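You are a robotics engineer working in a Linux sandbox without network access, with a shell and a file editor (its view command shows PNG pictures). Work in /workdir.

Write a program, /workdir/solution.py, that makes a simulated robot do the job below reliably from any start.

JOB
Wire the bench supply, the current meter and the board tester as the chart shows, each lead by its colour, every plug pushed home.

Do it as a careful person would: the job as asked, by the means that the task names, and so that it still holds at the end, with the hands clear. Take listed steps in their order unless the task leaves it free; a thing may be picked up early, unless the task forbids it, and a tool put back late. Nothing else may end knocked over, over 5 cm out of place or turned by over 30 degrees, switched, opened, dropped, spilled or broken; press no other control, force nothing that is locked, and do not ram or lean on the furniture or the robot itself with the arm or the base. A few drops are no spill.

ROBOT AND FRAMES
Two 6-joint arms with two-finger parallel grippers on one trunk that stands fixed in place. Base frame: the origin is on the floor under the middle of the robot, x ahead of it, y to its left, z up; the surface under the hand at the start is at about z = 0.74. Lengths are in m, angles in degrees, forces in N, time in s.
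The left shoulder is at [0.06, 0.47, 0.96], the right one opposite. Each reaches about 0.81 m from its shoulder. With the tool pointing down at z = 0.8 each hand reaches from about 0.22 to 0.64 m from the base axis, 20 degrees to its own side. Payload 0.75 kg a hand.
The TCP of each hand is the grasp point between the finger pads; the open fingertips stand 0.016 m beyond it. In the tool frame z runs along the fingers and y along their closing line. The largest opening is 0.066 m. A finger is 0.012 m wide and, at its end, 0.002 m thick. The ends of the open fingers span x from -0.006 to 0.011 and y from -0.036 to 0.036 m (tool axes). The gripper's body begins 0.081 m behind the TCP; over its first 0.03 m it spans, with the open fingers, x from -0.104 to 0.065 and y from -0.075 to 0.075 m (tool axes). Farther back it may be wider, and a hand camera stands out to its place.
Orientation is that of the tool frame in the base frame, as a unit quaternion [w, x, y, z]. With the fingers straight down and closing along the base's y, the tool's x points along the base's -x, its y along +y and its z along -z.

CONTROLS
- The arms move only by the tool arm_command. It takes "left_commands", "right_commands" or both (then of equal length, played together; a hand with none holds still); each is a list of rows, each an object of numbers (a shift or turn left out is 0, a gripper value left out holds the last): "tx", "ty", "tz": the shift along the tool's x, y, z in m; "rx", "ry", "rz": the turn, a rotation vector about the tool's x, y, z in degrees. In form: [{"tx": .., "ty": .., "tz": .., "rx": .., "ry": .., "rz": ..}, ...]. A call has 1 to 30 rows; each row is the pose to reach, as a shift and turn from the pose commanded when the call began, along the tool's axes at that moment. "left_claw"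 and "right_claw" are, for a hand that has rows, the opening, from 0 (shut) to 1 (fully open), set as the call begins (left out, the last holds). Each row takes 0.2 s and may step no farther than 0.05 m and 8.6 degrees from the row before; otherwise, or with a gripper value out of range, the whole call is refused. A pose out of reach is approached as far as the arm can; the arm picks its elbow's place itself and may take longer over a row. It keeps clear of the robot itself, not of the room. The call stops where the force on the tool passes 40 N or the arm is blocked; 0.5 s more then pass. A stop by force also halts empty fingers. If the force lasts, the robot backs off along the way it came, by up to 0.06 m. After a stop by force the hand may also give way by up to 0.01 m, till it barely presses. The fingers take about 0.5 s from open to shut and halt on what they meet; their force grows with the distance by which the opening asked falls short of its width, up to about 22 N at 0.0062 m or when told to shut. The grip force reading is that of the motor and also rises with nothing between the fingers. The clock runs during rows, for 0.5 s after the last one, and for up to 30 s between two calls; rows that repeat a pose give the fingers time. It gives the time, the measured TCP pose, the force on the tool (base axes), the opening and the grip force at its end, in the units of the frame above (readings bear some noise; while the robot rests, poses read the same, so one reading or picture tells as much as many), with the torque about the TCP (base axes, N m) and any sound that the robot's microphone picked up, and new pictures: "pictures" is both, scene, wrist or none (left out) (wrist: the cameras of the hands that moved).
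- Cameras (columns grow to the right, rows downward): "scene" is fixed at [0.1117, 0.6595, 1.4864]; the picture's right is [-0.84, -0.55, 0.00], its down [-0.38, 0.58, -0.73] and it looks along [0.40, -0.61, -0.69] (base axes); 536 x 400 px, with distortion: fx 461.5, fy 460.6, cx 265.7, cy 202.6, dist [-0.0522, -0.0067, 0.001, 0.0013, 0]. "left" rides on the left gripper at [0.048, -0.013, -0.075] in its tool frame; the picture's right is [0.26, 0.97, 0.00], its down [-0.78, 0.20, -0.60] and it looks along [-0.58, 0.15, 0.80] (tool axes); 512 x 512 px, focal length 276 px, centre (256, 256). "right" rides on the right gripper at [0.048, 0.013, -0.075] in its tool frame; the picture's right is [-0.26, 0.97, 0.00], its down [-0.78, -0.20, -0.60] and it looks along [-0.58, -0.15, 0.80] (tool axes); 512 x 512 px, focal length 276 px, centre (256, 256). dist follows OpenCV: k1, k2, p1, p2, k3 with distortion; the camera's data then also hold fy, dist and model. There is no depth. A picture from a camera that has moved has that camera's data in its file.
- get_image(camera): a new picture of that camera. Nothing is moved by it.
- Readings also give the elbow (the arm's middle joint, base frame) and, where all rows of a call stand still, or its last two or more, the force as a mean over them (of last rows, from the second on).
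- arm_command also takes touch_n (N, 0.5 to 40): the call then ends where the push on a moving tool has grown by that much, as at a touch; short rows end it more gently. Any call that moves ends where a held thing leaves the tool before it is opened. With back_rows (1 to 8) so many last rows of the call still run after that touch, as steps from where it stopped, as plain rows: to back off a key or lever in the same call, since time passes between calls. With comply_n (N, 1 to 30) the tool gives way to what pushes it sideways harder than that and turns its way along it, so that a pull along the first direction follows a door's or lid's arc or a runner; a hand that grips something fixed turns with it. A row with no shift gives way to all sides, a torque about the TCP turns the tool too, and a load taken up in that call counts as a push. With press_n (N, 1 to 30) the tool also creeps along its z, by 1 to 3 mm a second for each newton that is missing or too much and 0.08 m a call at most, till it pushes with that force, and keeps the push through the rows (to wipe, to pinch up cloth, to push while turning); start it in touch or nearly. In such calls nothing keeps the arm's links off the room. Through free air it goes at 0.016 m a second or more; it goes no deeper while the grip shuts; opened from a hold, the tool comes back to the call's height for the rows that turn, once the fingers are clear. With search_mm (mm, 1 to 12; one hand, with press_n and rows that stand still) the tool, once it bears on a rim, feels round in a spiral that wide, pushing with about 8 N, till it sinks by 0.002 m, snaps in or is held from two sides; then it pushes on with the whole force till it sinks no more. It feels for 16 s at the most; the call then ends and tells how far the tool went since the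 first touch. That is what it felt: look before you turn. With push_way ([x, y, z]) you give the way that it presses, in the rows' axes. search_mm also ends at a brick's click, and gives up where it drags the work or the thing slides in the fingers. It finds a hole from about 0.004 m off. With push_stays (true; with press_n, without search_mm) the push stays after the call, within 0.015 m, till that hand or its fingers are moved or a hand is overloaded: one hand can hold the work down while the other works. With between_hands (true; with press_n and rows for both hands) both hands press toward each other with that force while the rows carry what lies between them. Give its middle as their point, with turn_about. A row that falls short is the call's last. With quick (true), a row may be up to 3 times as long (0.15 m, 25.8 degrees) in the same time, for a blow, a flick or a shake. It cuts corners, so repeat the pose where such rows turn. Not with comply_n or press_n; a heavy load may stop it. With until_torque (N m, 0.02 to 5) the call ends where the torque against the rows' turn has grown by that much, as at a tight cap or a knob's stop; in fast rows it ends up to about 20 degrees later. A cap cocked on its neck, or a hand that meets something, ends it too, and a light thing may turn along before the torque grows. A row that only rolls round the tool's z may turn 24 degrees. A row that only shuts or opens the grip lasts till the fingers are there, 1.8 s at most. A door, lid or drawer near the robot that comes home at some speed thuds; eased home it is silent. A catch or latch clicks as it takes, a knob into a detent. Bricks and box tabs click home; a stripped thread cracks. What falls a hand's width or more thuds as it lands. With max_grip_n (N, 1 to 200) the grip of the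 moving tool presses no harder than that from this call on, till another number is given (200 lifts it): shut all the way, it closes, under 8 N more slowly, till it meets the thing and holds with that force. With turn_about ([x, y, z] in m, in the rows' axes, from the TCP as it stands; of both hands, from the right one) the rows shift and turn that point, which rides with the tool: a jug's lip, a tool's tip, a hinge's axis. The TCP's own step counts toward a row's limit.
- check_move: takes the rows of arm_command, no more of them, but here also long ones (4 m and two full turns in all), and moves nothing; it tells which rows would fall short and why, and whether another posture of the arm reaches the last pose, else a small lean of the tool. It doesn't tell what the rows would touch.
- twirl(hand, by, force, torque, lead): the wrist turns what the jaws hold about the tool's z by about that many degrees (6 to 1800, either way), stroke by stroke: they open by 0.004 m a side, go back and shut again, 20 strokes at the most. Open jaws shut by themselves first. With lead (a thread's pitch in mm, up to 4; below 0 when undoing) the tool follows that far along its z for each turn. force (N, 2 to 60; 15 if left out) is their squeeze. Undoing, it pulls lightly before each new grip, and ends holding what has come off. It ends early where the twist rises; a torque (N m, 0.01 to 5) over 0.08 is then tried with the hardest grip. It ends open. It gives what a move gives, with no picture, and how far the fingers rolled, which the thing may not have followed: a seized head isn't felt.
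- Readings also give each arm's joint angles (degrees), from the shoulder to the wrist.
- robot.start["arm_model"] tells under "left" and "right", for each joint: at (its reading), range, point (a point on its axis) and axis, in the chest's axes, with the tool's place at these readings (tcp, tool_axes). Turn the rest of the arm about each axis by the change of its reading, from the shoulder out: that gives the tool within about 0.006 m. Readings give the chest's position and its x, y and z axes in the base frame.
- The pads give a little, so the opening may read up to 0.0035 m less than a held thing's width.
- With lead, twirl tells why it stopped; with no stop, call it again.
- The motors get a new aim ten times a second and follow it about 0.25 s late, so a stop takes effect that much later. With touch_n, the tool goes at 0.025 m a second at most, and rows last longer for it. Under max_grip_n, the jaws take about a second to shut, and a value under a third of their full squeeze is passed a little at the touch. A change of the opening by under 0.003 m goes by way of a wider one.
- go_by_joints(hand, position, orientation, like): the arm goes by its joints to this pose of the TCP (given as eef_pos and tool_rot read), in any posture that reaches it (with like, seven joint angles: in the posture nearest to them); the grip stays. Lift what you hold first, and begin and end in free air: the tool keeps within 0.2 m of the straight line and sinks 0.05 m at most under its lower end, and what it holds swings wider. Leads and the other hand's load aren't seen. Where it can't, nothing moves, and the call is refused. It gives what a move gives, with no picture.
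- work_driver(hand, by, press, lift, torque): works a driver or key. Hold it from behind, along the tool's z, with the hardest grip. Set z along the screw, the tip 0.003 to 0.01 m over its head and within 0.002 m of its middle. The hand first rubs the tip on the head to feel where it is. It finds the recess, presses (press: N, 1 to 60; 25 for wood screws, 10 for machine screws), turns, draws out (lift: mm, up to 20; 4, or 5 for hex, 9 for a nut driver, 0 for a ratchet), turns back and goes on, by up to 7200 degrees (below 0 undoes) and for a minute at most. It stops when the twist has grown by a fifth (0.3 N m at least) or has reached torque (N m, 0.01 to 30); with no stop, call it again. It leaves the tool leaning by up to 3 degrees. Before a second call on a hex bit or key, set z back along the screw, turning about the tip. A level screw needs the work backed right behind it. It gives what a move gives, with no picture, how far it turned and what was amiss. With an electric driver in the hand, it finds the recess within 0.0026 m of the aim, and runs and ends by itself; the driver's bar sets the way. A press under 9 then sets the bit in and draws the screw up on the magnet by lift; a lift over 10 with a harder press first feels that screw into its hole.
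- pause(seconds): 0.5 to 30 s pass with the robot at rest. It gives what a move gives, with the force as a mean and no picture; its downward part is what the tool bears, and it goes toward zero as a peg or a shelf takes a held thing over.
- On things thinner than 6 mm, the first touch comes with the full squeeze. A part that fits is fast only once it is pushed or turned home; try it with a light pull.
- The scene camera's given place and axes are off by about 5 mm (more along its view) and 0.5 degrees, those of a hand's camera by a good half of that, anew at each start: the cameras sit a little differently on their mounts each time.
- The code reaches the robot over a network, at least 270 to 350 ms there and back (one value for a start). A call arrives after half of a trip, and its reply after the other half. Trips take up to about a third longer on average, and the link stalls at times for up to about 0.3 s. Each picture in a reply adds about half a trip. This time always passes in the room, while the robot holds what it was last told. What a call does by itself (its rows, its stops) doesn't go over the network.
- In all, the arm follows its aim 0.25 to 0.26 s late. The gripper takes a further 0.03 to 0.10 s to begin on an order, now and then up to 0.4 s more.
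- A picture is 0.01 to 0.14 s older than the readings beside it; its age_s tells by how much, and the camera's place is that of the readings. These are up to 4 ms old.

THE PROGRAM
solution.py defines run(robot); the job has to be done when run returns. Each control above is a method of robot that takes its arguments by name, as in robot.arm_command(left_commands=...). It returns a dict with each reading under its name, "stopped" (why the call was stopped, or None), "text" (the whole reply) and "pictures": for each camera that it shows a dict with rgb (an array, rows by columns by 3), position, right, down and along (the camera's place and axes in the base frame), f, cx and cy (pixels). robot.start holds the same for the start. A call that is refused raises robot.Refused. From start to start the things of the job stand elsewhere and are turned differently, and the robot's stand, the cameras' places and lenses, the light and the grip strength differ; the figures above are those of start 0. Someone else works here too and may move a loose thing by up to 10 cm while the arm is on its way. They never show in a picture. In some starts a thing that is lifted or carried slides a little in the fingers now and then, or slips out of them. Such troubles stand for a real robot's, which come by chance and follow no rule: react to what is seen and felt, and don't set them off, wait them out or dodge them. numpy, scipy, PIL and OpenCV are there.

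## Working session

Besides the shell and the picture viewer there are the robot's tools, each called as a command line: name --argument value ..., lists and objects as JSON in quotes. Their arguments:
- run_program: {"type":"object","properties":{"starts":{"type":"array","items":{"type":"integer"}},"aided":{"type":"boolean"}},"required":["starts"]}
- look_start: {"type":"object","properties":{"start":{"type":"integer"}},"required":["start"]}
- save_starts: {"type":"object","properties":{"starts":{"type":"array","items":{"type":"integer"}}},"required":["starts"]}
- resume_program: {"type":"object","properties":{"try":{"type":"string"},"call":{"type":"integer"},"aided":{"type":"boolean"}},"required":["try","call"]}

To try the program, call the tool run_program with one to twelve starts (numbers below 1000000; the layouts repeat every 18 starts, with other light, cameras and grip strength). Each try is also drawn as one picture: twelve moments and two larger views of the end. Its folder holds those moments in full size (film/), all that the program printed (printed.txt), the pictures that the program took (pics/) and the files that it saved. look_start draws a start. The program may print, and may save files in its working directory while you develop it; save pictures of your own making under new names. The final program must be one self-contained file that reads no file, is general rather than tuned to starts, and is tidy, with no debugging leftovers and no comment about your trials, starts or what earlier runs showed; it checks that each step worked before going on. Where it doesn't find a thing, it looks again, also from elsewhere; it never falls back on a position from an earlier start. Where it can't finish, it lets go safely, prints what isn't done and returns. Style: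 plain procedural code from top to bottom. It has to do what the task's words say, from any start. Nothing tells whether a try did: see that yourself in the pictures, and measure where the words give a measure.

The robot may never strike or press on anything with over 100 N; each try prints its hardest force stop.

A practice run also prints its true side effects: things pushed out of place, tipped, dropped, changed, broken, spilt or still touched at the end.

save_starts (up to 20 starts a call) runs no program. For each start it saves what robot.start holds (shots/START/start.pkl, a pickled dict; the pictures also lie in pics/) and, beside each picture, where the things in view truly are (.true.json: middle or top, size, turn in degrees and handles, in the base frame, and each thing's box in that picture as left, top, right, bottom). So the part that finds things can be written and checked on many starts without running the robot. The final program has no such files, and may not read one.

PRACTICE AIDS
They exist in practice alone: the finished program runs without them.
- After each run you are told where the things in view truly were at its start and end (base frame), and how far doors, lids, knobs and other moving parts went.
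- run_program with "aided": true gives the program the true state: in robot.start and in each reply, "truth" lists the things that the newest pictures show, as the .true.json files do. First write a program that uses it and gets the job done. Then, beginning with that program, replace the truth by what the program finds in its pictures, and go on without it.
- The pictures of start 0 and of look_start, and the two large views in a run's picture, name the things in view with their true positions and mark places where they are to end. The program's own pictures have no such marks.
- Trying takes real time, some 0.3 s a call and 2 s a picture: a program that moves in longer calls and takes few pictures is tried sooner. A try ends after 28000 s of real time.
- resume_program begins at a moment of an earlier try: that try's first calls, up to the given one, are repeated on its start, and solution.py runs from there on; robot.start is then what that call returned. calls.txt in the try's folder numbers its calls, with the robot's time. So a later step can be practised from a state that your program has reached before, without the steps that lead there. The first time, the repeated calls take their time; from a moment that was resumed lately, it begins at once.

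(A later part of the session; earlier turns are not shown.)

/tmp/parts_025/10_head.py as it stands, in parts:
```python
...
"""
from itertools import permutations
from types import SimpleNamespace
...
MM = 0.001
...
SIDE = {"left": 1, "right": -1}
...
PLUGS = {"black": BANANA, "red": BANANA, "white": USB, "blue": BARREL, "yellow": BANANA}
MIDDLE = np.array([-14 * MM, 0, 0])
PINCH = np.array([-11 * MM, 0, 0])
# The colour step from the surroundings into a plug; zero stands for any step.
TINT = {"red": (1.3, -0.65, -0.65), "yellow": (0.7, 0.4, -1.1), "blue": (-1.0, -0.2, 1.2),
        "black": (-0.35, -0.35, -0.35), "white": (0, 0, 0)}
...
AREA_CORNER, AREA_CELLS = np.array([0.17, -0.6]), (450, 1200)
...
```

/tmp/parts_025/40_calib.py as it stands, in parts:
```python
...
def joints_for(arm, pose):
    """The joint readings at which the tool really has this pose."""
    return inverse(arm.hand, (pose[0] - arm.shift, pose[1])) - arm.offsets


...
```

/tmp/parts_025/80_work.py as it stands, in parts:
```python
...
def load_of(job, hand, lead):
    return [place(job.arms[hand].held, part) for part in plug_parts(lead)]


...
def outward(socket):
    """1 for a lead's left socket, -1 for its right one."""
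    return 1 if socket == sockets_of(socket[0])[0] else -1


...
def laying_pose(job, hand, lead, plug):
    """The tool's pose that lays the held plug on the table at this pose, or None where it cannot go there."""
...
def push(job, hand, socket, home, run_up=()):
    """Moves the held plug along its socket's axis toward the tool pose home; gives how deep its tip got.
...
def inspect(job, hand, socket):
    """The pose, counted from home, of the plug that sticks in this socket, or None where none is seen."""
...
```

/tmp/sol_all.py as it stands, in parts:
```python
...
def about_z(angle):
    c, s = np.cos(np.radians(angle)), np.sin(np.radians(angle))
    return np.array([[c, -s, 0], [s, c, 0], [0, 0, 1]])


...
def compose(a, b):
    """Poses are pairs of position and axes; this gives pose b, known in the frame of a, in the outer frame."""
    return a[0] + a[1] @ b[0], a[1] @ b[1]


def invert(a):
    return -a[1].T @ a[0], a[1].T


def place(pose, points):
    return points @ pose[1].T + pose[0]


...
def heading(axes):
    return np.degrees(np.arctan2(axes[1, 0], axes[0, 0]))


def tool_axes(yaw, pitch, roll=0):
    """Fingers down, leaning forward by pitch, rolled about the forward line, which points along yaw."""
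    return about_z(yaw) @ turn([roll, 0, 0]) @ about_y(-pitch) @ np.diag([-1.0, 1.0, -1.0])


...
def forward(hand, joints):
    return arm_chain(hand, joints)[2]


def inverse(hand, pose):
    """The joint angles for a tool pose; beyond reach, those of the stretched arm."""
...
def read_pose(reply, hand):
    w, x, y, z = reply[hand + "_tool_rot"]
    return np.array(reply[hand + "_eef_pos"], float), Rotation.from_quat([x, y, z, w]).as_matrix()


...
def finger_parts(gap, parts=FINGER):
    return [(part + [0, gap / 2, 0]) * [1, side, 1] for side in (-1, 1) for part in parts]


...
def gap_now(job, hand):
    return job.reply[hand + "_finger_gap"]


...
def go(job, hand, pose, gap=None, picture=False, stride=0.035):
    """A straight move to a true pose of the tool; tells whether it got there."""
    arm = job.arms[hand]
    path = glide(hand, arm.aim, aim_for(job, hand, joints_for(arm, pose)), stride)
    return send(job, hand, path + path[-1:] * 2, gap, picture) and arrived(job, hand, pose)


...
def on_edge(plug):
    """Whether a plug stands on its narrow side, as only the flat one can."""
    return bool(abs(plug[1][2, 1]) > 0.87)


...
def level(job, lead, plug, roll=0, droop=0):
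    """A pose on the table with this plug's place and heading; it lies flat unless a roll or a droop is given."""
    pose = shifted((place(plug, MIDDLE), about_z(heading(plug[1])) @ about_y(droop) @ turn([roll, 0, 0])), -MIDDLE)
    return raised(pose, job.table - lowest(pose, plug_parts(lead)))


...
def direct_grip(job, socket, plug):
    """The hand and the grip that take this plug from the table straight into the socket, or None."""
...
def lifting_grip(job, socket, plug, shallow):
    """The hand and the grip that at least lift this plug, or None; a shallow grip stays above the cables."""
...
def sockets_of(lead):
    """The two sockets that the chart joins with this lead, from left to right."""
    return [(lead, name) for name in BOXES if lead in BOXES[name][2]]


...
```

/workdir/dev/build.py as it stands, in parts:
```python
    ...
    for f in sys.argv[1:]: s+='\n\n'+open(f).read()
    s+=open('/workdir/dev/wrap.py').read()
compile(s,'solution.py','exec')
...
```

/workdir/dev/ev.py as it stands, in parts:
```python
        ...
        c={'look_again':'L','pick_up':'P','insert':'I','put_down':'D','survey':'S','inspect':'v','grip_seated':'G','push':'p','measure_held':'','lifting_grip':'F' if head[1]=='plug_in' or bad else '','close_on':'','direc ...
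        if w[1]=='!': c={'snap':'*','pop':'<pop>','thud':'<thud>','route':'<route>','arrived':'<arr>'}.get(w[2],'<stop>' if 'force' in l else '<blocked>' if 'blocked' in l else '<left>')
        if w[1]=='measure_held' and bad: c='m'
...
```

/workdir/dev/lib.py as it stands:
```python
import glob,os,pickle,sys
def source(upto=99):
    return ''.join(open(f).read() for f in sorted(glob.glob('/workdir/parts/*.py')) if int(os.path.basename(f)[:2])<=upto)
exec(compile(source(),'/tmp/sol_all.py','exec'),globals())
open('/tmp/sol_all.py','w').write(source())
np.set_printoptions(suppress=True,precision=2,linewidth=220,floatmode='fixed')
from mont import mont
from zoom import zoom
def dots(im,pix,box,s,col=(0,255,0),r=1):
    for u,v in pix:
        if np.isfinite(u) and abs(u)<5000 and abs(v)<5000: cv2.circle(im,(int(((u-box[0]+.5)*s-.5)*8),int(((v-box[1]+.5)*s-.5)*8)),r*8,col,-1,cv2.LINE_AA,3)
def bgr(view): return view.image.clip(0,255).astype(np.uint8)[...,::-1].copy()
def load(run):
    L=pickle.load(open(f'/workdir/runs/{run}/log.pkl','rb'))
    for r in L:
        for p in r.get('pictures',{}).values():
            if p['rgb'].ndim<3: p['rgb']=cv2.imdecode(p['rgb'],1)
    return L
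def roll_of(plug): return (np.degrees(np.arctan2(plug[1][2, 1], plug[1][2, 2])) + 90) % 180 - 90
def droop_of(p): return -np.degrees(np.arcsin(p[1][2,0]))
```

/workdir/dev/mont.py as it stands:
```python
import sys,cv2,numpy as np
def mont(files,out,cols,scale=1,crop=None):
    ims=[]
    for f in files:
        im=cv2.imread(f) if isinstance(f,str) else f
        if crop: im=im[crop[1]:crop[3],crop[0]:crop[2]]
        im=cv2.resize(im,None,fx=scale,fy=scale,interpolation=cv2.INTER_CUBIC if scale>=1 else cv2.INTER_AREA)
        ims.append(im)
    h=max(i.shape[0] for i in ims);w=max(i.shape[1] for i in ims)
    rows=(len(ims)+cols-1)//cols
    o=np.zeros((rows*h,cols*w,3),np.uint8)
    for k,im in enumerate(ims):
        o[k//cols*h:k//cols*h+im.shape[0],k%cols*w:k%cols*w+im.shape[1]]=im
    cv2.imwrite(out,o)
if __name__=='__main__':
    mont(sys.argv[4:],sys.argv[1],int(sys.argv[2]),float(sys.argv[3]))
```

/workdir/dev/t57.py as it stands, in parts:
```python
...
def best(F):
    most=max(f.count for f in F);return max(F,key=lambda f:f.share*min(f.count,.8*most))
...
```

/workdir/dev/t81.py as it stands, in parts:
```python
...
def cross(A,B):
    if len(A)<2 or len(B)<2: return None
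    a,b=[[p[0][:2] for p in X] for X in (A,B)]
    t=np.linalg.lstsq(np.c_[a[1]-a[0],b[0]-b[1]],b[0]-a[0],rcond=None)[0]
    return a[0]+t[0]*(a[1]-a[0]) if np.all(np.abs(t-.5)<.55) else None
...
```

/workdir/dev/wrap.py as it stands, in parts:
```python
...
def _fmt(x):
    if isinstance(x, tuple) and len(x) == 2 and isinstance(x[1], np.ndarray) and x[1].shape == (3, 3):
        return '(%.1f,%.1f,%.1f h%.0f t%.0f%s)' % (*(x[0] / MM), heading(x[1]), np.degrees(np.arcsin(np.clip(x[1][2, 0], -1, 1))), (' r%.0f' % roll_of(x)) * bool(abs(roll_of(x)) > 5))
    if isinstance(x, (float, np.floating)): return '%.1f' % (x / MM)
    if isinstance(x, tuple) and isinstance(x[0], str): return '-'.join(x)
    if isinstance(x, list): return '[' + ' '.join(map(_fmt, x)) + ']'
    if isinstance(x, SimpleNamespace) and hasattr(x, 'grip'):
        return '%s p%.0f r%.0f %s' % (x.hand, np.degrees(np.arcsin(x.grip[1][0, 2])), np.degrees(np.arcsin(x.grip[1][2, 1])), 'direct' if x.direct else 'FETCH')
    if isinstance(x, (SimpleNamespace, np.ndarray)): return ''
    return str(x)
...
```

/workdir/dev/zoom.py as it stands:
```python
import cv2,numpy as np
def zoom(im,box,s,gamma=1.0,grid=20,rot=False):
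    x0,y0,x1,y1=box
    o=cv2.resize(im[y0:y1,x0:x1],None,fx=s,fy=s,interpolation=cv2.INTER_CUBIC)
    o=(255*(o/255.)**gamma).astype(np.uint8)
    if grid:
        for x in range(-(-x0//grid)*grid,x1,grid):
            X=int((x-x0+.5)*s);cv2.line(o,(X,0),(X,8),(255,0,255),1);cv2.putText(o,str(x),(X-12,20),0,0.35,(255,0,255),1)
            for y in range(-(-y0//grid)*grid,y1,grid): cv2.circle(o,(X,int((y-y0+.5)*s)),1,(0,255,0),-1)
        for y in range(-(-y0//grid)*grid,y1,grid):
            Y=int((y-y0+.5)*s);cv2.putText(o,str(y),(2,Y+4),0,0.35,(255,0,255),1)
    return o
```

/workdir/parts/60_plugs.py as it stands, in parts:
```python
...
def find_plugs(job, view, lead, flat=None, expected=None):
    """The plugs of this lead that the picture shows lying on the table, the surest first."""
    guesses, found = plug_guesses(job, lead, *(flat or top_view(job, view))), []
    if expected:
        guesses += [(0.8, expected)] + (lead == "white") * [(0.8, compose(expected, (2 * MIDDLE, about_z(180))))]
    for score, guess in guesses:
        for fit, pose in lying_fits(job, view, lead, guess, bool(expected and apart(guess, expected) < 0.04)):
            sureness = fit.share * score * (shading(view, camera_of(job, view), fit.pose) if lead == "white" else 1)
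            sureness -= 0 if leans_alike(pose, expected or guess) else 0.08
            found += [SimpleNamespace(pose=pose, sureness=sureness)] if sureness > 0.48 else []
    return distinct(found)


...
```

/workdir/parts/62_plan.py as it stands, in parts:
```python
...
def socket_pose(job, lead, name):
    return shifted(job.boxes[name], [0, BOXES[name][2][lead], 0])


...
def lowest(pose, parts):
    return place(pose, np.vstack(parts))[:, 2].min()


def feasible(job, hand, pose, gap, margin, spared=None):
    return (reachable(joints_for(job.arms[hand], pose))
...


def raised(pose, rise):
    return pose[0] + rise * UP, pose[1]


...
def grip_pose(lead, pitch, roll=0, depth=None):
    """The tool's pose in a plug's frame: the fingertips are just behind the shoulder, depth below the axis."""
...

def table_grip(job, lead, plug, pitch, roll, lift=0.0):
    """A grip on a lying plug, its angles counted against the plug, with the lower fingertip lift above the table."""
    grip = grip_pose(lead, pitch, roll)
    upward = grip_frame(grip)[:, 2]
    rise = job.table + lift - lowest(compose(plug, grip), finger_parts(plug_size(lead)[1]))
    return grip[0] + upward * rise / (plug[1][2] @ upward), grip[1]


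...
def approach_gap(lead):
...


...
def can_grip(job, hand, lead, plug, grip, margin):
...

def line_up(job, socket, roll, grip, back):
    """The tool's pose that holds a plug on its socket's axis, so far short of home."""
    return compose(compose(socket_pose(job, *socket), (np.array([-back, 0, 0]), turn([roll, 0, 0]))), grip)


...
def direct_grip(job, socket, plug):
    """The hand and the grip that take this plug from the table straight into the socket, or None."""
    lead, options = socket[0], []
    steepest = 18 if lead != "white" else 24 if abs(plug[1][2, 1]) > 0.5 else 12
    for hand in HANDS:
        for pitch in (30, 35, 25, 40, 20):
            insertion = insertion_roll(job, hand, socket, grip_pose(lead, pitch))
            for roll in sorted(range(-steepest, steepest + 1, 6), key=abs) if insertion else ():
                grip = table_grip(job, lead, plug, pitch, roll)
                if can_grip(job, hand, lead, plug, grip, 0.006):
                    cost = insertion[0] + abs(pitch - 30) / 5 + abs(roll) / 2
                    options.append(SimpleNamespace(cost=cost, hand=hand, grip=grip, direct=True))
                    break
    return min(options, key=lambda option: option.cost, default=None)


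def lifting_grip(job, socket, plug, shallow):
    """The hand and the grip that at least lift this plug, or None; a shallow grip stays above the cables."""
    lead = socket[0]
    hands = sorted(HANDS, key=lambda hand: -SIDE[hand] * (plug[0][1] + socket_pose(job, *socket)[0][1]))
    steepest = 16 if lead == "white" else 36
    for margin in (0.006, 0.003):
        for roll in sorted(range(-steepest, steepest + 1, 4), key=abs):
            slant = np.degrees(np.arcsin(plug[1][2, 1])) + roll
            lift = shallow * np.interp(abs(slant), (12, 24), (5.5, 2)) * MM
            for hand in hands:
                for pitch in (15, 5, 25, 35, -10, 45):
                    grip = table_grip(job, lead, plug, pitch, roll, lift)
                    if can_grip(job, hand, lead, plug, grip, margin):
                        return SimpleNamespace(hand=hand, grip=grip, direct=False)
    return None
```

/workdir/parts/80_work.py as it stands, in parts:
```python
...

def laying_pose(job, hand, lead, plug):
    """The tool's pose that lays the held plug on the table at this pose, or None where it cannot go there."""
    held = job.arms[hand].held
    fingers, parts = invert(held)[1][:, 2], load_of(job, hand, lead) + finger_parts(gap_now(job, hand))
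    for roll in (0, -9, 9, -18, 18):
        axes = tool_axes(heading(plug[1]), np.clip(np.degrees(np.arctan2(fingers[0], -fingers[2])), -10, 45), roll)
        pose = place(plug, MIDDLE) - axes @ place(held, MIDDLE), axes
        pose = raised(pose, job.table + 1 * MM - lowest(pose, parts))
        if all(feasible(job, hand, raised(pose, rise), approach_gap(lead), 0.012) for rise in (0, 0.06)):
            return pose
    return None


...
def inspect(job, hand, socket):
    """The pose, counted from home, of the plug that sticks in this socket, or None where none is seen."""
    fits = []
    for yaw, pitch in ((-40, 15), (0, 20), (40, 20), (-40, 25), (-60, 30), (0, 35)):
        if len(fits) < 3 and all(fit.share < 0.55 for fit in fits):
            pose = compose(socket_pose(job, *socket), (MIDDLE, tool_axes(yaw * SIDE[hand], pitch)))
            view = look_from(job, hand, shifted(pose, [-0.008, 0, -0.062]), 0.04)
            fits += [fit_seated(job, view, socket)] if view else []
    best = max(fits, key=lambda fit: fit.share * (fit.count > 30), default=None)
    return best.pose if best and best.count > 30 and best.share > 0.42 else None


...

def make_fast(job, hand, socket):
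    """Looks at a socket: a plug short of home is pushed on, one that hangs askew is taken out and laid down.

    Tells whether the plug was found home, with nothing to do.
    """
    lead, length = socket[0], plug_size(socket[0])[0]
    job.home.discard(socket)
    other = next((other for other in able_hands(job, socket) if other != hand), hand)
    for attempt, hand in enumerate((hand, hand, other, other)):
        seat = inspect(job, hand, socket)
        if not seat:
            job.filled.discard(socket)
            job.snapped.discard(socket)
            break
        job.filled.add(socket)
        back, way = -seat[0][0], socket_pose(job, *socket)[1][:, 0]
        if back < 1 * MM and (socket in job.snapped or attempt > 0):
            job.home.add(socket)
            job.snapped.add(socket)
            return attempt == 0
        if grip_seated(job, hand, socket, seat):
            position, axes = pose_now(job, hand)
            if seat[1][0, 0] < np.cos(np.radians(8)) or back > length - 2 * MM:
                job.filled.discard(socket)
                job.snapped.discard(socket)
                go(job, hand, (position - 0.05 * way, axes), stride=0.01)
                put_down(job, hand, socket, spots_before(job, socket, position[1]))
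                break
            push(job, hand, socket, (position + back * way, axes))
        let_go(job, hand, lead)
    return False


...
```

```bash
cd /workdir; cat > dev/t93.py <<'EOF'
"""signed heading sweep of each carry"""
from lib import *
import re
for f in sorted(glob.glob('/workdir/runs/02[1-5]_*/events.txt')):
    run=f.split('/')[3];last=None;sock=None;rows=[]
    for l in open(f):
        m=re.match(r'(\d+) +take (\w+-\w+)',l)
        if m: sock=m[2]
        m=re.match(r'(\d+) +look_again \(.*?\) -> \(([-\d.]+),([-\d.]+),[-\d.]+ h([-\d]+)',l)
        if m: last=(float(m[2]),float(m[3]),int(m[4]))
        m=re.match(r'(\d+) +(insert|put_down) +-> (.*)',l)
        if m and last and abs(last[2])>105:
            rows.append((int(m[1]),sock,last,m[2],m[3][:40].strip())); last=None
    if not rows: continue
    L=pickle.load(open(f'/workdir/runs/{run}/log.pkl','rb'))
    for n,sock,last,what,res in rows:
        k=L[n]['call'][1];h=k.get('hand') or ('left' if 'left_commands' in k else 'right')
        a=inverse(h,read_pose(L[n-1],h));b=inverse(h,read_pose(L[min(n+2,len(L)-1)],h))
        H=np.degrees(np.unwrap([np.radians(heading(-forward(h,a+(b-a)*s)[1])) for s in np.linspace(0,1,30)]))
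        if abs(H[-1]-H[0])>170: print(run,n,sock,last,h,what,res,'q6',a[5].round(),'sweep',(H[-1]-H[0]).round())
EOF
cd dev && python3 t93.py
```

```text
022_start81 168 black-supply (329.7, 123.2, 135) left insert True q6 -167.0 sweep 220.0
022_start81 293 black-tester (324.1, -124.5, -163) right insert True q6 -153.0 sweep -194.0
023_start117 191 black-supply (316.5, 136.8, 138) left insert True q6 -164.0 sweep 218.0
023_start125 262 white-supply (348.3, 105.3, 166) left insert True q6 -161.0 sweep 199.0
023_start161 293 white-tester (322.2, -187.6, -113) right put_down None  [(383.2,-171.1,744.6 h-60 t0)] q6 -161.0 sweep -299.0
023_start81 170 black-supply (324.8, 119.4, 138) left insert True q6 -164.0 sweep 218.0
023_start81 207 black-tester (260.1, -180.2, -136) right put_down None  [(260.1,-180.2,746.4 h-136 t0)] q6 -166.0 sweep -220.0
023_start81 222 black-tester (253.0, -180.6, -160) right put_down None  [(253.0,-180.6,746.4 h-160 t0)] q6 -154.0 sweep -197.0
023_start81 237 black-tester (252.5, -179.4, -163) right insert False q6 -156.0 sweep -192.0
024_start171 187 black-supply (308.9, 130.2, 145) left insert False q6 -167.0 sweep 219.0
024_start189 148 black-supply (328.3, 122.9, 136) left insert True q6 -166.0 sweep 220.0
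024_start189 253 black-tester (264.2, -174.8, -137) right insert False q6 -165.0 sweep -213.0
024_start189 1770 black-tester (337.3, -211.7, -167) right put_down None  [(340.8,-196.5,746.5 h-168 t0)] q6 -157.0 sweep -217.0
025_start181 449 yellow-tester (287.3, -254.2, -149) right insert True q6 -163.0 sweep -206.0
```

```bash
cd /workdir; grep -n "snapped\|job.home\|def new_job" -A0 parts/*.py; sed -n '/def new_job/,/^def /p' parts/40_calib.py; grep -n "grip_frame\|outward" parts/*.py
```

```text
parts/40_calib.py:186:def new_job(robot):
--
parts/40_calib.py:188:                          filled=set(), snapped=set(), home=set(), lying={lead: [] for lead in PLUGS}, mistaken=[],
--
parts/80_work.py:268:        goal, snapped = on_axis(depth + 2.5 * MM), job.snaps > snaps
--
parts/80_work.py:276:        if snapped or stalls == 2 or depth > length + 4 * MM:
--
parts/80_work.py:283:        job.snapped.add(socket)
--
parts/80_work.py:309:        if socket in job.snapped or not holding(job, hand, lead):
parts/80_work.py:310:            return socket in job.snapped
--
parts/80_work.py:379:    job.home.discard(socket)
--
parts/80_work.py:385:            job.snapped.discard(socket)
--
parts/80_work.py:389:        if back < 1 * MM and (socket in job.snapped or attempt > 0):
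parts/80_work.py:390:            job.home.add(socket)
parts/80_work.py:391:            job.snapped.add(socket)
--
parts/80_work.py:397:                job.snapped.discard(socket)
--
parts/80_work.py:451:        if socket in job.snapped:
--
parts/80_work.py:485:    undone = [" at the ".join(socket) for lead in PLUGS for socket in sockets_of(lead) if socket not in job.home]
def new_job(robot):
    job = SimpleNamespace(robot=robot, reply=robot.start, arms={}, boxes={}, sightings=[], table=0.74,
                          filled=set(), snapped=set(), home=set(), lying={lead: [] for lead in PLUGS}, mistaken=[],
                          clutter=np.full(AREA_CELLS, 0.3, np.float32), busy=None, snaps=0)
    for hand in HANDS:
        picture = robot.start["pictures"][hand]
        axes = Rotation.from_matrix(np.c_[picture["right"], picture["down"], picture["along"]]).as_matrix()
        pose = read_pose(robot.start, hand)
        mount = compose(invert(pose), (np.array(picture["position"], float), axes))
        job.arms[hand] = SimpleNamespace(hand=hand, aim=inverse(hand, pose), aim_known=False, mount=mount,
                                         given_mount=mount, offsets=np.zeros(6), shift=np.zeros(3), held=None)
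    return job
parts/10_head.py:59:# One finger as convex parts in the tool frame; y is measured outward from its pad.
parts/62_plan.py:102:    upward = grip_frame(grip)[:, 2]
parts/62_plan.py:107:def grip_frame(grip):
parts/62_plan.py:118:    return compose(shifted(plug, grip_frame(grip) @ (-back, 0, rise)), grip)
parts/80_work.py:34:    position = compose(invert(plug), pose_now(job, hand))[0] @ grip_frame(grip) * (1, 0, 1)
parts/80_work.py:35:    job.arms[hand].held = invert((position, grip_frame(grip).T @ grip[1]))
parts/80_work.py:115:def outward(socket):
parts/80_work.py:130:             level(job, lead, (np.array([x, y, 0]), about_z(yaw * outward(socket)))))
parts/80_work.py:138:    """Costs and poses for a plug off the apron, best a little outward of y = near, which keeps its lead straight."""
parts/80_work.py:139:    side, edge = outward(socket), apron_edge(job)
parts/80_work.py:184:    side, last = outward(socket), len(open_sockets(job, socket[0])) == 1
```

```bash
cd /workdir; cat parts/30_edges.py parts/40_calib.py
```

```text
# ---------------------------------------------------------------- pictures and edges

def project(view, points):
    """Pixels of points that are given in the camera's frame."""
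    return points[..., :2] / np.maximum(points[..., 2:], 0.002) * view.focal + view.centre


def sample(image, pixels):
    grid = np.asarray(pixels, np.float32).reshape(len(pixels), -1, 2)
    values = cv2.remap(image, grid, None, cv2.INTER_LINEAR, borderValue=0)
    return values.reshape(pixels.shape[:-1] + image.shape[2:])


def fill_hull(mask, pixels, value):
    hull = cv2.convexHull(np.round(np.clip(pixels, -4000, 4000) * 8).astype(np.int32))
    cv2.fillConvexPoly(mask, hull, value, shift=3)


def finger_parts(gap, parts=FINGER):
    return [(part + [0, gap / 2, 0]) * [1, side, 1] for side in (-1, 1) for part in parts]


def clear_of_fingers(view, mount):
    """For each pixel, how many pixels it lies from the fingers and the picture's border."""
    mask = np.zeros(view.image.shape[:2], np.uint8)
    mask[1:-1, 1:-1] = 1
    for part in finger_parts(view.gap):
        fill_hull(mask, project(view, place(invert(mount), part)), 0)
    return cv2.distanceTransform(mask, cv2.DIST_L2, 3)


def segment(a, b, spacing, contrast):
    """Outline points from a to b: rows of point, direction and the colour step from left to right."""
    a, b = np.asarray(a, float), np.asarray(b, float)
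    length = np.linalg.norm(b - a)
    count = max(1, int(round(length / spacing)))
    points = a + np.outer((np.arange(count) + 0.5) / count, b - a)
    return np.c_[points, np.tile(np.r_[(b - a) / length, contrast], (count, 1))]


def find_edges(view, local, outline, reach):
    """Looks across each outline point for its edge; local is the outline's pose in the camera's frame."""
    if not len(outline):
        return SimpleNamespace(points=np.zeros((0, 3)), pixels=np.zeros((0, 2)), across=np.zeros((0, 2)), weight=[])
    points = place(local, outline[:, :3])
    pixels = project(view, points)
    along = project(view, points + 1e-4 * outline[:, 3:6] @ local[1].T) - pixels
    along /= np.maximum(np.linalg.norm(along, axis=1, keepdims=True), 1e-9)
    across = along[:, ::-1] * [-1, 1]
    steps = np.arange(-reach - 1, reach + 1.1, 0.5)
    line = pixels[:, None] + steps[:, None] * across[:, None]
    profile = sum(sample(view.image, line + k * along[:, None]) for k in (-1, 0, 1)) / 3
    slope = profile[:, 2:] - profile[:, :-2]
    strength = np.where(outline[:, 6:].any(axis=1)[:, None], np.einsum("nsc,nc->ns", slope, outline[:, 6:]),
                        np.linalg.norm(slope, axis=2))
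    before, peak, after = strength[:, :-2], strength[:, 1:-1], strength[:, 2:]
    rating = np.where((peak >= before) & (peak > after), peak, 0) / (1 + (steps[2:-2] / reach) ** 2 * 2)
    best = np.arange(len(outline)), rating.argmax(axis=1)
    before, peak, after = before[best], peak[best], after[best]
    offset = steps[2:-2][best[1]] + 0.25 * (before - after) / np.minimum(before - 2 * peak + after, -1e-6)
    found = pixels + np.clip(offset, -reach, reach)[:, None] * across
    visible = (points[:, 2] > 0.02) & (np.minimum(sample(view.clear, pixels), sample(view.clear, found)) > 2.5)
    weight = np.where(rating[best] > 0, np.clip((peak - 3) / 12, 0, 1), 0)
    return SimpleNamespace(points=outline[visible, :3], pixels=found[visible], across=across[visible],
                           weight=weight[visible])


def edge_errors(view, local, edges):
    return np.sum((project(view, place(local, edges.points)) - edges.pixels) * edges.across, axis=1)


def fit_pose(views, cameras, pose, outline_of, spread, reaches, prior=None):
    """Moves a pose till its outline lies on the edges of the pictures.

    spread tells how far it may stray from the prior pose: three shifts in mm and three turns, along
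    the prior's axes. Gives the pose, its covariance, the number of outline points in view, and the
    share of them that lie on an edge.
    """
    prior = prior or pose
    spread = np.asarray(spread, float)
    to_cameras = [invert(camera) for camera in cameras]

    def moved(x):
        return compose(prior, (x[:3] * MM, turn(x[3:])))

    def errors(x):
        trial = moved(x)
        return np.concatenate([edge_errors(v, compose(c, trial), e) for v, c, e in zip(views, to_cameras, edges)])

    x = np.r_[prior[1].T @ (pose[0] - prior[0]) / MM, turn_between(prior[1], pose[1])]
    for reach in reaches:
        local = [compose(c, moved(x)) for c in to_cameras]
        edges = [find_edges(v, p, outline_of(v, p), reach) for v, p in zip(views, local)]
        weight = np.concatenate([e.weight for e in edges])
        if len(weight) < 8:
            return SimpleNamespace(pose=moved(x), covariance=np.diag(spread ** 2), count=0, share=0.0)
        slopes = (np.array([errors(x + 0.01 * step) for step in np.eye(6)]) - errors(x)).T / 0.01
        for scale in (reach, reach / 2, reach / 3):
            error = errors(x)
            trust = weight / (1 + (error / max(scale, 0.7)) ** 2) ** 2
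            covariance = np.linalg.inv(slopes.T @ (slopes * trust[:, None]) + np.diag(spread ** -2))
            x = x - covariance @ (slopes.T @ (trust * error) + x / spread ** 2)
    share = float(np.mean(weight * (np.abs(errors(x)) < 1)))
    return SimpleNamespace(pose=moved(x), covariance=covariance, count=len(weight), share=share)


# ---------------------------------------------------------------- calibration on the instrument fronts

def true_pose(arm, joints):
    """Where the tool really is at these joint readings."""
    position, axes = forward(arm.hand, joints + arm.offsets)
    return position + arm.shift, axes


def joints_for(arm, pose):
    """The joint readings at which the tool really has this pose."""
    return inverse(arm.hand, (pose[0] - arm.shift, pose[1])) - arm.offsets


def camera_of(job, view):
    arm = job.arms[view.hand]
    return compose(true_pose(arm, view.joints), arm.mount)


def view_of(job, reply, hand):
    """A hand camera's picture, brightened where it is dim, with what is needed to measure in it."""
    picture = reply["pictures"][hand]
    image = np.array(picture["rgb"], np.float32)
    image *= np.clip(195 / (np.percentile(image[::4, ::4], 85) + 1), 1, 1.5)
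    view = SimpleNamespace(hand=hand, image=image, focal=picture["f"], gap=reply[hand + "_finger_gap"],
                           centre=np.array([picture["cx"], picture["cy"]]) - 0.5,
                           joints=inverse(hand, read_pose(reply, hand)))
    view.clear = clear_of_fingers(view, job.arms[hand].mount)
    return view


def finger_outline(view, _):
    rows = []
    for side in (-1, 1):
        blade = (FINGER[0] + [0, view.gap / 2, 0]) * [1, side, 1]
        for a, b, begin, end, spacing in ((0, 1, 0.2, 0.8, 0.4), (1, 2, 0.04, 0.85, 1.5), (4, 3, 0.45, 0.95, 1.5)):
            span = blade[b] - blade[a]
            rows.append(segment(blade[a] + begin * span, blade[a] + end * span, spacing * MM, side * GREY))
    return np.vstack(rows)


def calibrate_mount(arm, views):
    """Finds the camera's place on the hand from the outline of the fingers."""
    whole = np.pad(np.full(np.subtract(views[0].clear.shape, 8), 9, np.float32), 4)
    bare = [SimpleNamespace(**{**vars(view), "clear": whole}) for view in views]
    fit = fit_pose(bare, [(np.zeros(3), np.eye(3))] * len(views), invert(arm.mount), finger_outline,
                   (4, 4, 4, 0.3, 0.3, 0.3), (24, 16, 10, 6, 3, 2), invert(arm.given_mount))
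    if fit.share > 0.4:
        arm.mount = invert(fit.pose)
    for view in views:
        view.clear = clear_of_fingers(view, arm.mount)
    return fit.share > 0.4


def front_outline(name):
    """The borders of an instrument's panel and sockets; x points into the case, y left, z up."""
    colour, width, sockets = BOXES[name]
    step = np.subtract(PAINT["black"], colour)
    step, half = step / np.linalg.norm(step), width / 2 - 3 * MM
    rows = [segment((0, half, PANEL_TOP), (0, -half, PANEL_TOP), 5 * MM, step),
            segment((0, -half, PANEL_BOTTOM), (0, half, PANEL_BOTTOM), 5 * MM, step)]
    for lead, y in sockets.items():
        if lead == "white":
            corners = np.array([(0, 1, 1), (0, -1, 1), (0, -1, -1), (0, 1, -1)]) * (0, *PLATE_HALF)
        else:
            angle = np.linspace(0, 2 * np.pi, 28, endpoint=False)
            corners = RING_RADIUS * 1.006 * np.c_[0 * angle, np.cos(angle), np.sin(angle)]
        corners = corners + (-0.3 * MM, y, 0)
        for a, b in zip(corners, np.roll(corners, -1, axis=0)):
            rows.append(segment(0.85 * a + 0.15 * b, 0.15 * a + 0.85 * b, 2 * MM, GREY))
    return np.vstack(rows)


def match_front(view, camera, name, pose, margin):
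    """Slides a drawing of the front over the picture, within its plane; gives the two best matches and their poses."""
    colour, width, sockets = BOXES[name]
    cell = 1.5 * MM

    def grid(wide, high):
        columns, rows = int((width / 2 + wide) / cell), int(high / cell)
        return np.meshgrid(np.arange(-columns, columns + 1) * cell, np.arange(-36 - rows, 19 + rows) * cell)

    def sums(a, b):
        return cv2.matchTemplate(a, b, cv2.TM_CCORR)

    y, z = grid(0, 0)
    drawing = np.where(((z > PANEL_BOTTOM) & (z < PANEL_TOP))[..., None], PAINT["black"], colour).astype(np.float32)
    drawing[z < -SOCKET_HEIGHT] = PAINT["white"]
    for lead, middle in sockets.items():
        plate = (abs(y - middle) < PLATE_HALF[0]) & (abs(z) < PLATE_HALF[1])
        drawing[plate if lead == "white" else np.hypot(y - middle, z) < RING_RADIUS] = PAINT[lead]
    y, z = grid(*margin)
    pixels = project(view, place(compose(invert(camera), pose), np.dstack([0 * y, y, z])))
    seen = np.repeat((sample(view.clear, pixels) > 1)[..., None], 3, axis=2).astype(np.float32)
    image, drawing = np.log(sample(view.image, pixels) / 90 + 0.1) * seen, np.log(drawing / 90 + 0.1)
    ones = np.ones_like(drawing)
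    count, of_image, of_drawing = np.maximum(sums(seen, ones), 1), sums(image, ones), sums(seen, drawing)
    scatter = (sums(image ** 2, ones) - of_image ** 2 / count) * (sums(seen, drawing ** 2) - of_drawing ** 2 / count)
    match = (sums(image, drawing) - of_image * of_drawing / count) / np.sqrt(np.maximum(scatter, 1))
    match *= np.clip((count / ones.size - 0.2) / 0.25, 0, 1) * (0.8 + 0.2 * count / ones.size)
    peaks = np.argwhere(match == cv2.dilate(match, np.ones((13, 13))))
    peaks = peaks[np.argsort(-match[tuple(peaks.T)])[:2]]
    places = (peaks - (np.array(match.shape) - 1) / 2) * cell
    return [(float(match[tuple(peak)]), shifted(pose, [0, left, rise])) for peak, (rise, left) in zip(peaks, places)]


def case_seen(view, camera, name, pose):
    """Whether the strip below a panel at this pose has this instrument's colour rather than another one's."""
    strip = np.linspace(-0.45, 0.45, 40)[:, None] * (0, BOXES[name][1], 0) + (PANEL_BOTTOM - 3 * MM) * UP
    pixels = project(view, place(compose(invert(camera), pose), strip))
    hues = np.array([np.divide(box[0], np.linalg.norm(box[0])) for box in BOXES.values()])
    votes = (sample(view.image, pixels)[sample(view.clear, pixels) > 1] @ hues.T).argmax(axis=1)
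    return np.sum(votes == list(BOXES).index(name)) >= len(votes) / 2


def times_sighted(job, hand, name):
    return sum((sighting.hand, sighting.name) == (hand, name) for sighting in job.sightings)


def sight_box(job, view, name):
    """Notes where the picture shows this instrument's front; the less is known of it, the wider the search."""
    camera, outline, familiar = camera_of(job, view), front_outline(name), times_sighted(job, view.hand, name) > 3
    if familiar:
        guesses, margin, spread = [job.boxes[name]], (0.015, 0.015), (15, 10, 10, 3, 3, 3)
    elif name in job.boxes:
        guesses = [compose(job.boxes[name], ((x, 0, 0), turn([roll, 0, yaw])))
                   for x in (-0.02, 0, 0.02) for roll in (-5, 0, 5) for yaw in (-6, 0, 6)]
        margin, spread = (0.06, 0.04), (20, 15, 15, 4, 4, 4)
    elif name in NEAR_BOXES[view.hand]:
        guesses = [(np.array([x, camera[0][1], job.table + SOCKET_HEIGHT]), turn([roll, 0, yaw]))
                   for x in np.arange(0.40, 0.65, 0.03) for roll in (-5, 0, 5) for yaw in (-12, 0, 12)]
        margin, spread = (0.4, 0.04), (30, 20, 20, 4, 4, 8)
    else:
        return
    peaks, tried = [peak for guess in guesses for peak in match_front(view, camera, name, guess, margin)], []
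    for match, pose in sorted(peaks, key=lambda peak: -peak[0]):
        distance = np.linalg.norm(pose[0] - camera[0])
        ray = (pose[0] - camera[0]) / distance
        if match < 0.5 or len(tried) == 3:
            return
        if distance < 0.45 and pose[1][:, 0] @ ray > 0.4 and all(np.linalg.norm(ray - old) > 0.03 for old in tried):
            tried.append(ray)
            fit = fit_pose([view], [camera], pose, lambda *_: outline, spread, (6, 4, 3, 2, 2))
            if (fit.share > (0.65 if familiar else 0.75) and fit.count > 0.4 * len(outline)
                    and case_seen(view, camera, name, fit.pose)):
                weight = np.linalg.cholesky(np.linalg.inv(0.3 * fit.covariance + np.diag([0.04] * 3 + [0.005] * 3))).T
                job.sightings.append(SimpleNamespace(hand=view.hand, joints=view.joints, name=name, weight=weight,
                                                     local=compose(invert(camera), fit.pose)))
                job.boxes.setdefault(name, (fit.pose[0], about_z(heading(fit.pose[1]))))
                return


def calibrate(job):
    """Fits the joint offsets of both arms and the places of the instruments to all sightings."""
    names = list(job.boxes)
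    arms = [job.arms[hand] for hand in HANDS]

    def adopt(x):
        for arm, values in zip(arms, x[:18].reshape(2, 9)):
            arm.offsets, arm.shift = values[:6], values[6:] * MM
        job.table = x[18] * MM
        for name, (ahead, left, yaw) in zip(names, x[19:].reshape(-1, 3)):
            job.boxes[name] = np.array([ahead * MM, left * MM, job.table + SOCKET_HEIGHT]), about_z(yaw)

    def errors(x):
        adopt(x)
        seen = [compose(invert(job.boxes[s.name]), compose(camera_of(job, s), s.local)) for s in job.sightings]
        slips = np.c_[[pose[0] / MM for pose in seen],
                      Rotation.from_matrix([pose[1] for pose in seen]).as_rotvec(degrees=True)]
        return np.r_[np.einsum("nij,nj->ni", [s.weight for s in job.sightings], slips).ravel(),
                     x[:18] / np.tile([1, 0.5, 0.5, 3, 2, 3, 3, 3, 3], 2), (x[18] - 740) / 2]

    if job.sightings:
        start = np.concatenate([np.r_[arm.offsets, arm.shift / MM] for arm in arms] + [[job.table / MM]]
                               + [np.r_[job.boxes[n][0][:2] / MM, heading(job.boxes[n][1])] for n in names])
        adopt(least_squares(errors, start, loss="soft_l1", f_scale=2, max_nfev=15).x)


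def learn_from(job, view):
    for name in BOXES:
        sight_box(job, view, name)
    calibrate(job)


def new_job(robot):
    job = SimpleNamespace(robot=robot, reply=robot.start, arms={}, boxes={}, sightings=[], table=0.74,
                          filled=set(), snapped=set(), home=set(), lying={lead: [] for lead in PLUGS}, mistaken=[],
                          clutter=np.full(AREA_CELLS, 0.3, np.float32), busy=None, snaps=0)
    for hand in HANDS:
        picture = robot.start["pictures"][hand]
        axes = Rotation.from_matrix(np.c_[picture["right"], picture["down"], picture["along"]]).as_matrix()
        pose = read_pose(robot.start, hand)
        mount = compose(invert(pose), (np.array(picture["position"], float), axes))
        job.arms[hand] = SimpleNamespace(hand=hand, aim=inverse(hand, pose), aim_known=False, mount=mount,
                                         given_mount=mount, offsets=np.zeros(6), shift=np.zeros(3), held=None)
    return job
```

```bash
cd /workdir; python3 - <<'EOF'
import re
def sub(f,a,b,n=1):
    s=open(f).read(); assert s.count(a)==n,(f,a,s.count(a)); open(f,'w').write(s.replace(a,b))
H,C,P,G,W='parts/10_head.py','parts/40_calib.py','parts/60_plugs.py','parts/62_plan.py','parts/80_work.py'
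sub(H,'from itertools import permutations','from itertools import permutations, product')
sub(H,'PINCH = np.array([-11 * MM, 0, 0])\n','PINCH = np.array([-11 * MM, 0, 0])\nEND_FOR_END = 2 * MIDDLE, np.diag([-1.0, -1.0, 1.0])\n')
sub(P,'compose(expected, (2 * MIDDLE, about_z(180)))','compose(expected, END_FOR_END)')
sub(C,'''                          filled=set(), snapped=set(), home=set(), lying={lead: [] for lead in PLUGS}, mistaken=[],
                          clutter=np.full(AREA_CELLS, 0.3, np.float32), busy=None, snaps=0)''',
'''                          filled=set(), snapped=set(), pressed=set(), home=set(), lying={lead: [] for lead in PLUGS},
                          mistaken=[], clutter=np.full(AREA_CELLS, 0.3, np.float32), busy=None, snaps=0)''')
sub(G,'''def table_grip(job, lead, plug, pitch, roll, lift=0.0):
    """A grip on a lying plug, its angles counted against the plug, with the lower fingertip lift above the table."""
    grip = grip_pose(lead, pitch, roll)
''','''def table_grip(job, lead, plug, pitch, roll, lift=0.0, reverse=False):
    """A grip on a lying plug, its angles counted against the plug, with the lower fingertip lift above the table."""
    grip = compose(END_FOR_END, grip_pose(lead, pitch, -roll)) if reverse else grip_pose(lead, pitch, roll)
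''')
sub(G,'''def grip_frame(grip):
    """The plug's axes once it has rolled to lie flat against the pads."""
    return np.c_[(1, 0, 0), grip[1][:, 1], np.cross((1, 0, 0), grip[1][:, 1])]
''','''def facing(grip):
    """1 where the hand faces the same way as the plug, -1 in a reverse grip."""
    return np.sign(grip[1][1, 1])


def grip_frame(grip):
    """The plug's axes once it has rolled to lie flat against the pads."""
    across = facing(grip) * grip[1][:, 1]
    return np.c_[(1, 0, 0), across, np.cross((1, 0, 0), across)]
''')
sub(G,'grip_frame(grip) @ (-back, 0, rise))','grip_frame(grip) @ (-back * facing(grip), 0, rise))')
sub(G,'''def line_up(job, socket, roll, grip, back):''','''def outward(socket):
    """1 for a lead's left socket, -1 for its right one."""
    return 1 if socket == sockets_of(socket[0])[0] else -1


def winds_cable(job, hand, socket, pose, grip):
    """Whether the wrist gets to this pose only the long way round, which would wind the cable about the plug."""
    joints = joints_for(job.arms[hand], pose)
    yaw = -SIDE[hand] * (joints[0] - joints[3] * np.cos(np.radians(joints[4])) - joints[5])
    return abs(yaw - 90 * outward(socket) * facing(grip)) > 200


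def suits(job, hand, socket, plug, grip, margin):
    return (not winds_cable(job, hand, socket, compose(plug, grip), grip)
            and can_grip(job, hand, socket[0], plug, grip, margin))


def line_up(job, socket, roll, grip, back):''')
sub(G,'if can_grip(job, hand, lead, plug, grip, 0.006):','if suits(job, hand, socket, plug, grip, 0.006):')
sub(G,'''    for margin in (0.006, 0.003):
        for roll in sorted(range(-steepest, steepest + 1, 4), key=abs):
            slant = np.degrees(np.arcsin(plug[1][2, 1])) + roll
            lift = shallow * np.interp(abs(slant), (12, 24), (5.5, 2)) * MM
            for hand in hands:
                for pitch in (15, 5, 25, 35, -10, 45):
                    grip = table_grip(job, lead, plug, pitch, roll, lift)
                    if can_grip(job, hand, lead, plug, grip, margin):
                        return SimpleNamespace(hand=hand, grip=grip, direct=False)
''','''    for reverse, margin, roll in product((False, True), (0.006, 0.003),
                                         sorted(range(-steepest, steepest + 1, 4), key=abs)):
        slant = np.degrees(np.arcsin(plug[1][2, 1])) + roll
        lift = shallow * np.interp(abs(slant), (12, 24), (5.5, 2)) * MM
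        for hand, pitch in product(hands, (15, 5, 25, 35, -10, 45)):
            grip = table_grip(job, lead, plug, pitch, roll, lift, reverse)
            if suits(job, hand, socket, plug, grip, margin):
                return SimpleNamespace(hand=hand, grip=grip, direct=False)
''')
sub(W,'''def outward(socket):
    """1 for a lead's left socket, -1 for its right one."""
    return 1 if socket == sockets_of(socket[0])[0] else -1


''','')
sub(W,'''def laying_pose(job, hand, lead, plug):
    """The tool's pose that lays the held plug on the table at this pose, or None where it cannot go there."""
    held = job.arms[hand].held
    fingers, parts = invert(held)[1][:, 2], load_of(job, hand, lead) + finger_parts(gap_now(job, hand))
    for roll in (0, -9, 9, -18, 18):
        axes = tool_axes(heading(plug[1]), np.clip(np.degrees(np.arctan2(fingers[0], -fingers[2])), -10, 45), roll)
        pose = place(plug, MIDDLE) - axes @ place(held, MIDDLE), axes
        pose = raised(pose, job.table + 1 * MM - lowest(pose, parts))
        if all(feasible(job, hand, raised(pose, rise), approach_gap(lead), 0.012) for rise in (0, 0.06)):
            return pose
''','''def laying_pose(job, hand, socket, plug):
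    """The tool's pose that lays the held plug on the table at this pose, or None where it cannot go there."""
    lead, held = socket[0], job.arms[hand].held
    grip, parts = invert(held), load_of(job, hand, lead) + finger_parts(gap_now(job, hand))
    pitch = np.clip(np.degrees(np.arctan2(facing(grip) * grip[1][0, 2], -grip[1][2, 2])), -10, 45)
    for roll in (0, -9, 9, -18, 18):
        axes = tool_axes(heading(facing(grip) * plug[1]), pitch, roll)
        pose = place(plug, MIDDLE) - axes @ place(held, MIDDLE), axes
        pose = raised(pose, job.table + 1 * MM - lowest(pose, parts))
        if (all(feasible(job, hand, raised(pose, rise), approach_gap(lead), 0.012) for rise in (0, 0.06))
                and not winds_cable(job, hand, socket, pose, grip)):
            return pose
''')
sub(W,'laying_pose(job, hand, lead, plug)','laying_pose(job, hand, socket, plug)',2)
sub(W,'''    """The pose, counted from home, of the plug that sticks in this socket, or None where none is seen."""''','''    """The best fit of a plug in this socket, from several sides if need be, or None where the hand got no view."""''')
sub(W,'''    best = max(fits, key=lambda fit: fit.share * (fit.count > 30), default=None)
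    return best.pose if best and best.count > 30 and best.share > 0.42 else None
''','''    return max(fits, key=lambda fit: fit.share * (fit.count > 30), default=None)
''')
sub(W,'''def make_fast(job, hand, socket):
    """Looks at a socket: a plug short of home is pushed on, one that hangs askew is taken out and laid down.

    Tells whether the plug was found home, with nothing to do.
    """''','''def note_empty(job, socket):
    for sockets in (job.filled, job.snapped, job.pressed):
        sockets.discard(socket)


def make_fast(job, hand, socket):
    """Looks at a socket: a plug short of home is pushed on, one that hangs askew is taken out and laid down.

    A plug must look home and also have snapped in or been pressed again; with both signs, the look may be off
    by a little more. Tells whether the plug was found home, with nothing to do.
    """''')
sub(W,'''        seat = inspect(job, hand, socket)
        if not seat:
            job.filled.discard(socket)
            job.snapped.discard(socket)
            break
        job.filled.add(socket)
        back, way = -seat[0][0], socket_pose(job, *socket)[1][:, 0]
        if back < 1 * MM and (socket in job.snapped or attempt > 0):
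            job.home.add(socket)
            job.snapped.add(socket)
            return attempt == 0
''','''        fit = inspect(job, hand, socket)
        if not fit:
            break
        if fit.count <= 30 or fit.share <= 0.42:
            note_empty(job, socket)
            break
        job.filled.add(socket)
        seat, signs = fit.pose, (socket in job.snapped) + (socket in job.pressed)
        back, way = -seat[0][0], socket_pose(job, *socket)[1][:, 0]
        if signs and back < signs * MM:
            job.home.add(socket)
            return attempt == 0
''')
sub(W,'''                job.filled.discard(socket)
                job.snapped.discard(socket)
                go(''','''                note_empty(job, socket)
                go(''')
sub(W,'''            push(job, hand, socket, (position + back * way, axes))
''','''            push(job, hand, socket, (position + back * way, axes))
            job.pressed.add(socket)
''')
D='dev/wrap.py'
sub(D,"'direct' if x.direct else 'FETCH')","'direct' if x.direct else 'FETCH' if facing(x.grip) > 0 else 'REVERSE')\n    if isinstance(x, SimpleNamespace) and hasattr(x, 'share'): return _fmt(x.pose) if x.count > 30 and x.share > 0.42 else 'False'")
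sub(D,"    if isinstance(x, list): return","    if isinstance(x, list) and x and isinstance(x[0], tuple) and len(x[0]) == 3: return ''\n    if isinstance(x, list): return")
sub('dev/ev.py',"        if w[1]=='!':","        if w[1]=='lifting_grip' and 'REVERSE' in l: c='R'\n        if w[1]=='!':")
EOF
awk 'length>120' parts/*.py; python3 dev/build.py && echo ok
```

```text
ok
```

```bash
cd /workdir; cat > dev/t94.py <<'EOF'
"""plans with and without the winding rule"""
from lib import *
import re
from multiprocessing import Pool
_w=winds_cable
def desc(x):
    return x and '%s p%.0f r%.0f %s' % (x.hand, np.degrees(np.arcsin(x.grip[1][0, 2])), np.degrees(np.arcsin(x.grip[1][2, 1])), 'direct' if x.direct else 'FETCH' if facing(x.grip)>0 else 'REVERSE')
def one(f):
    global winds_cable
    run=f.split('/')[3];out=[];n=0
    job=pickle.load(open(f'/workdir/runs/{run}/job.pkl','rb'));job.filled=set()
    for l in open(f):
        m=re.match(r'(\d+) +take (\w+)-(\w+)',l)
        if m: sock=(m[2],m[3])
        m=re.match(r'(\d+) +look_again \(.*?\) -> \(([-\d.]+),([-\d.]+),[-\d.]+ h([-\d]+) t([-\d]+)(?: r([-\d]+))?',l)
        if m:
            plug=level(job,sock[0],(np.array([float(m[2]),float(m[3]),746])*MM,about_z(int(m[4]))),int(m[6] or 0))
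            if on_edge(plug): continue
            res=[];n+=1
            for w in (lambda *a:False,_w):
                winds_cable=w
                res.append((desc(direct_grip(job,sock,plug)),desc(lifting_grip(job,sock,plug,False))))
            if res[0]!=res[1] or 'REV' in str(res): out.append(f'{run} {m[1]} {sock} {m[2]} {m[3]} h{m[4]} r{m[6]} {res[0]} => {res[1]}')
    return n,out
with Pool(8) as p:
    R=p.map(one,sorted(glob.glob('/workdir/runs/02[1-5]_*/events.txt')))
print(sum(n for n,_ in R))
for _,o in R:
    for l in o: print(l)
EOF
cd dev; nproc; time OMP_NUM_THREADS=1 python3 t94.py
```

```text
2
1440
023_start125 249 ('white', 'supply') 352.7 107.4 h167 rNone (None, 'left p-15 r0 REVERSE') => (None, 'left p-15 r0 REVERSE')
024_start189 282 ('black', 'tester') 256.6 -183.3 h137 rNone (None, 'right p-15 r0 REVERSE') => (None, 'right p-15 r0 REVERSE')
real	0m46.164s
user	1m30.263s
sys	0m0.146s
```

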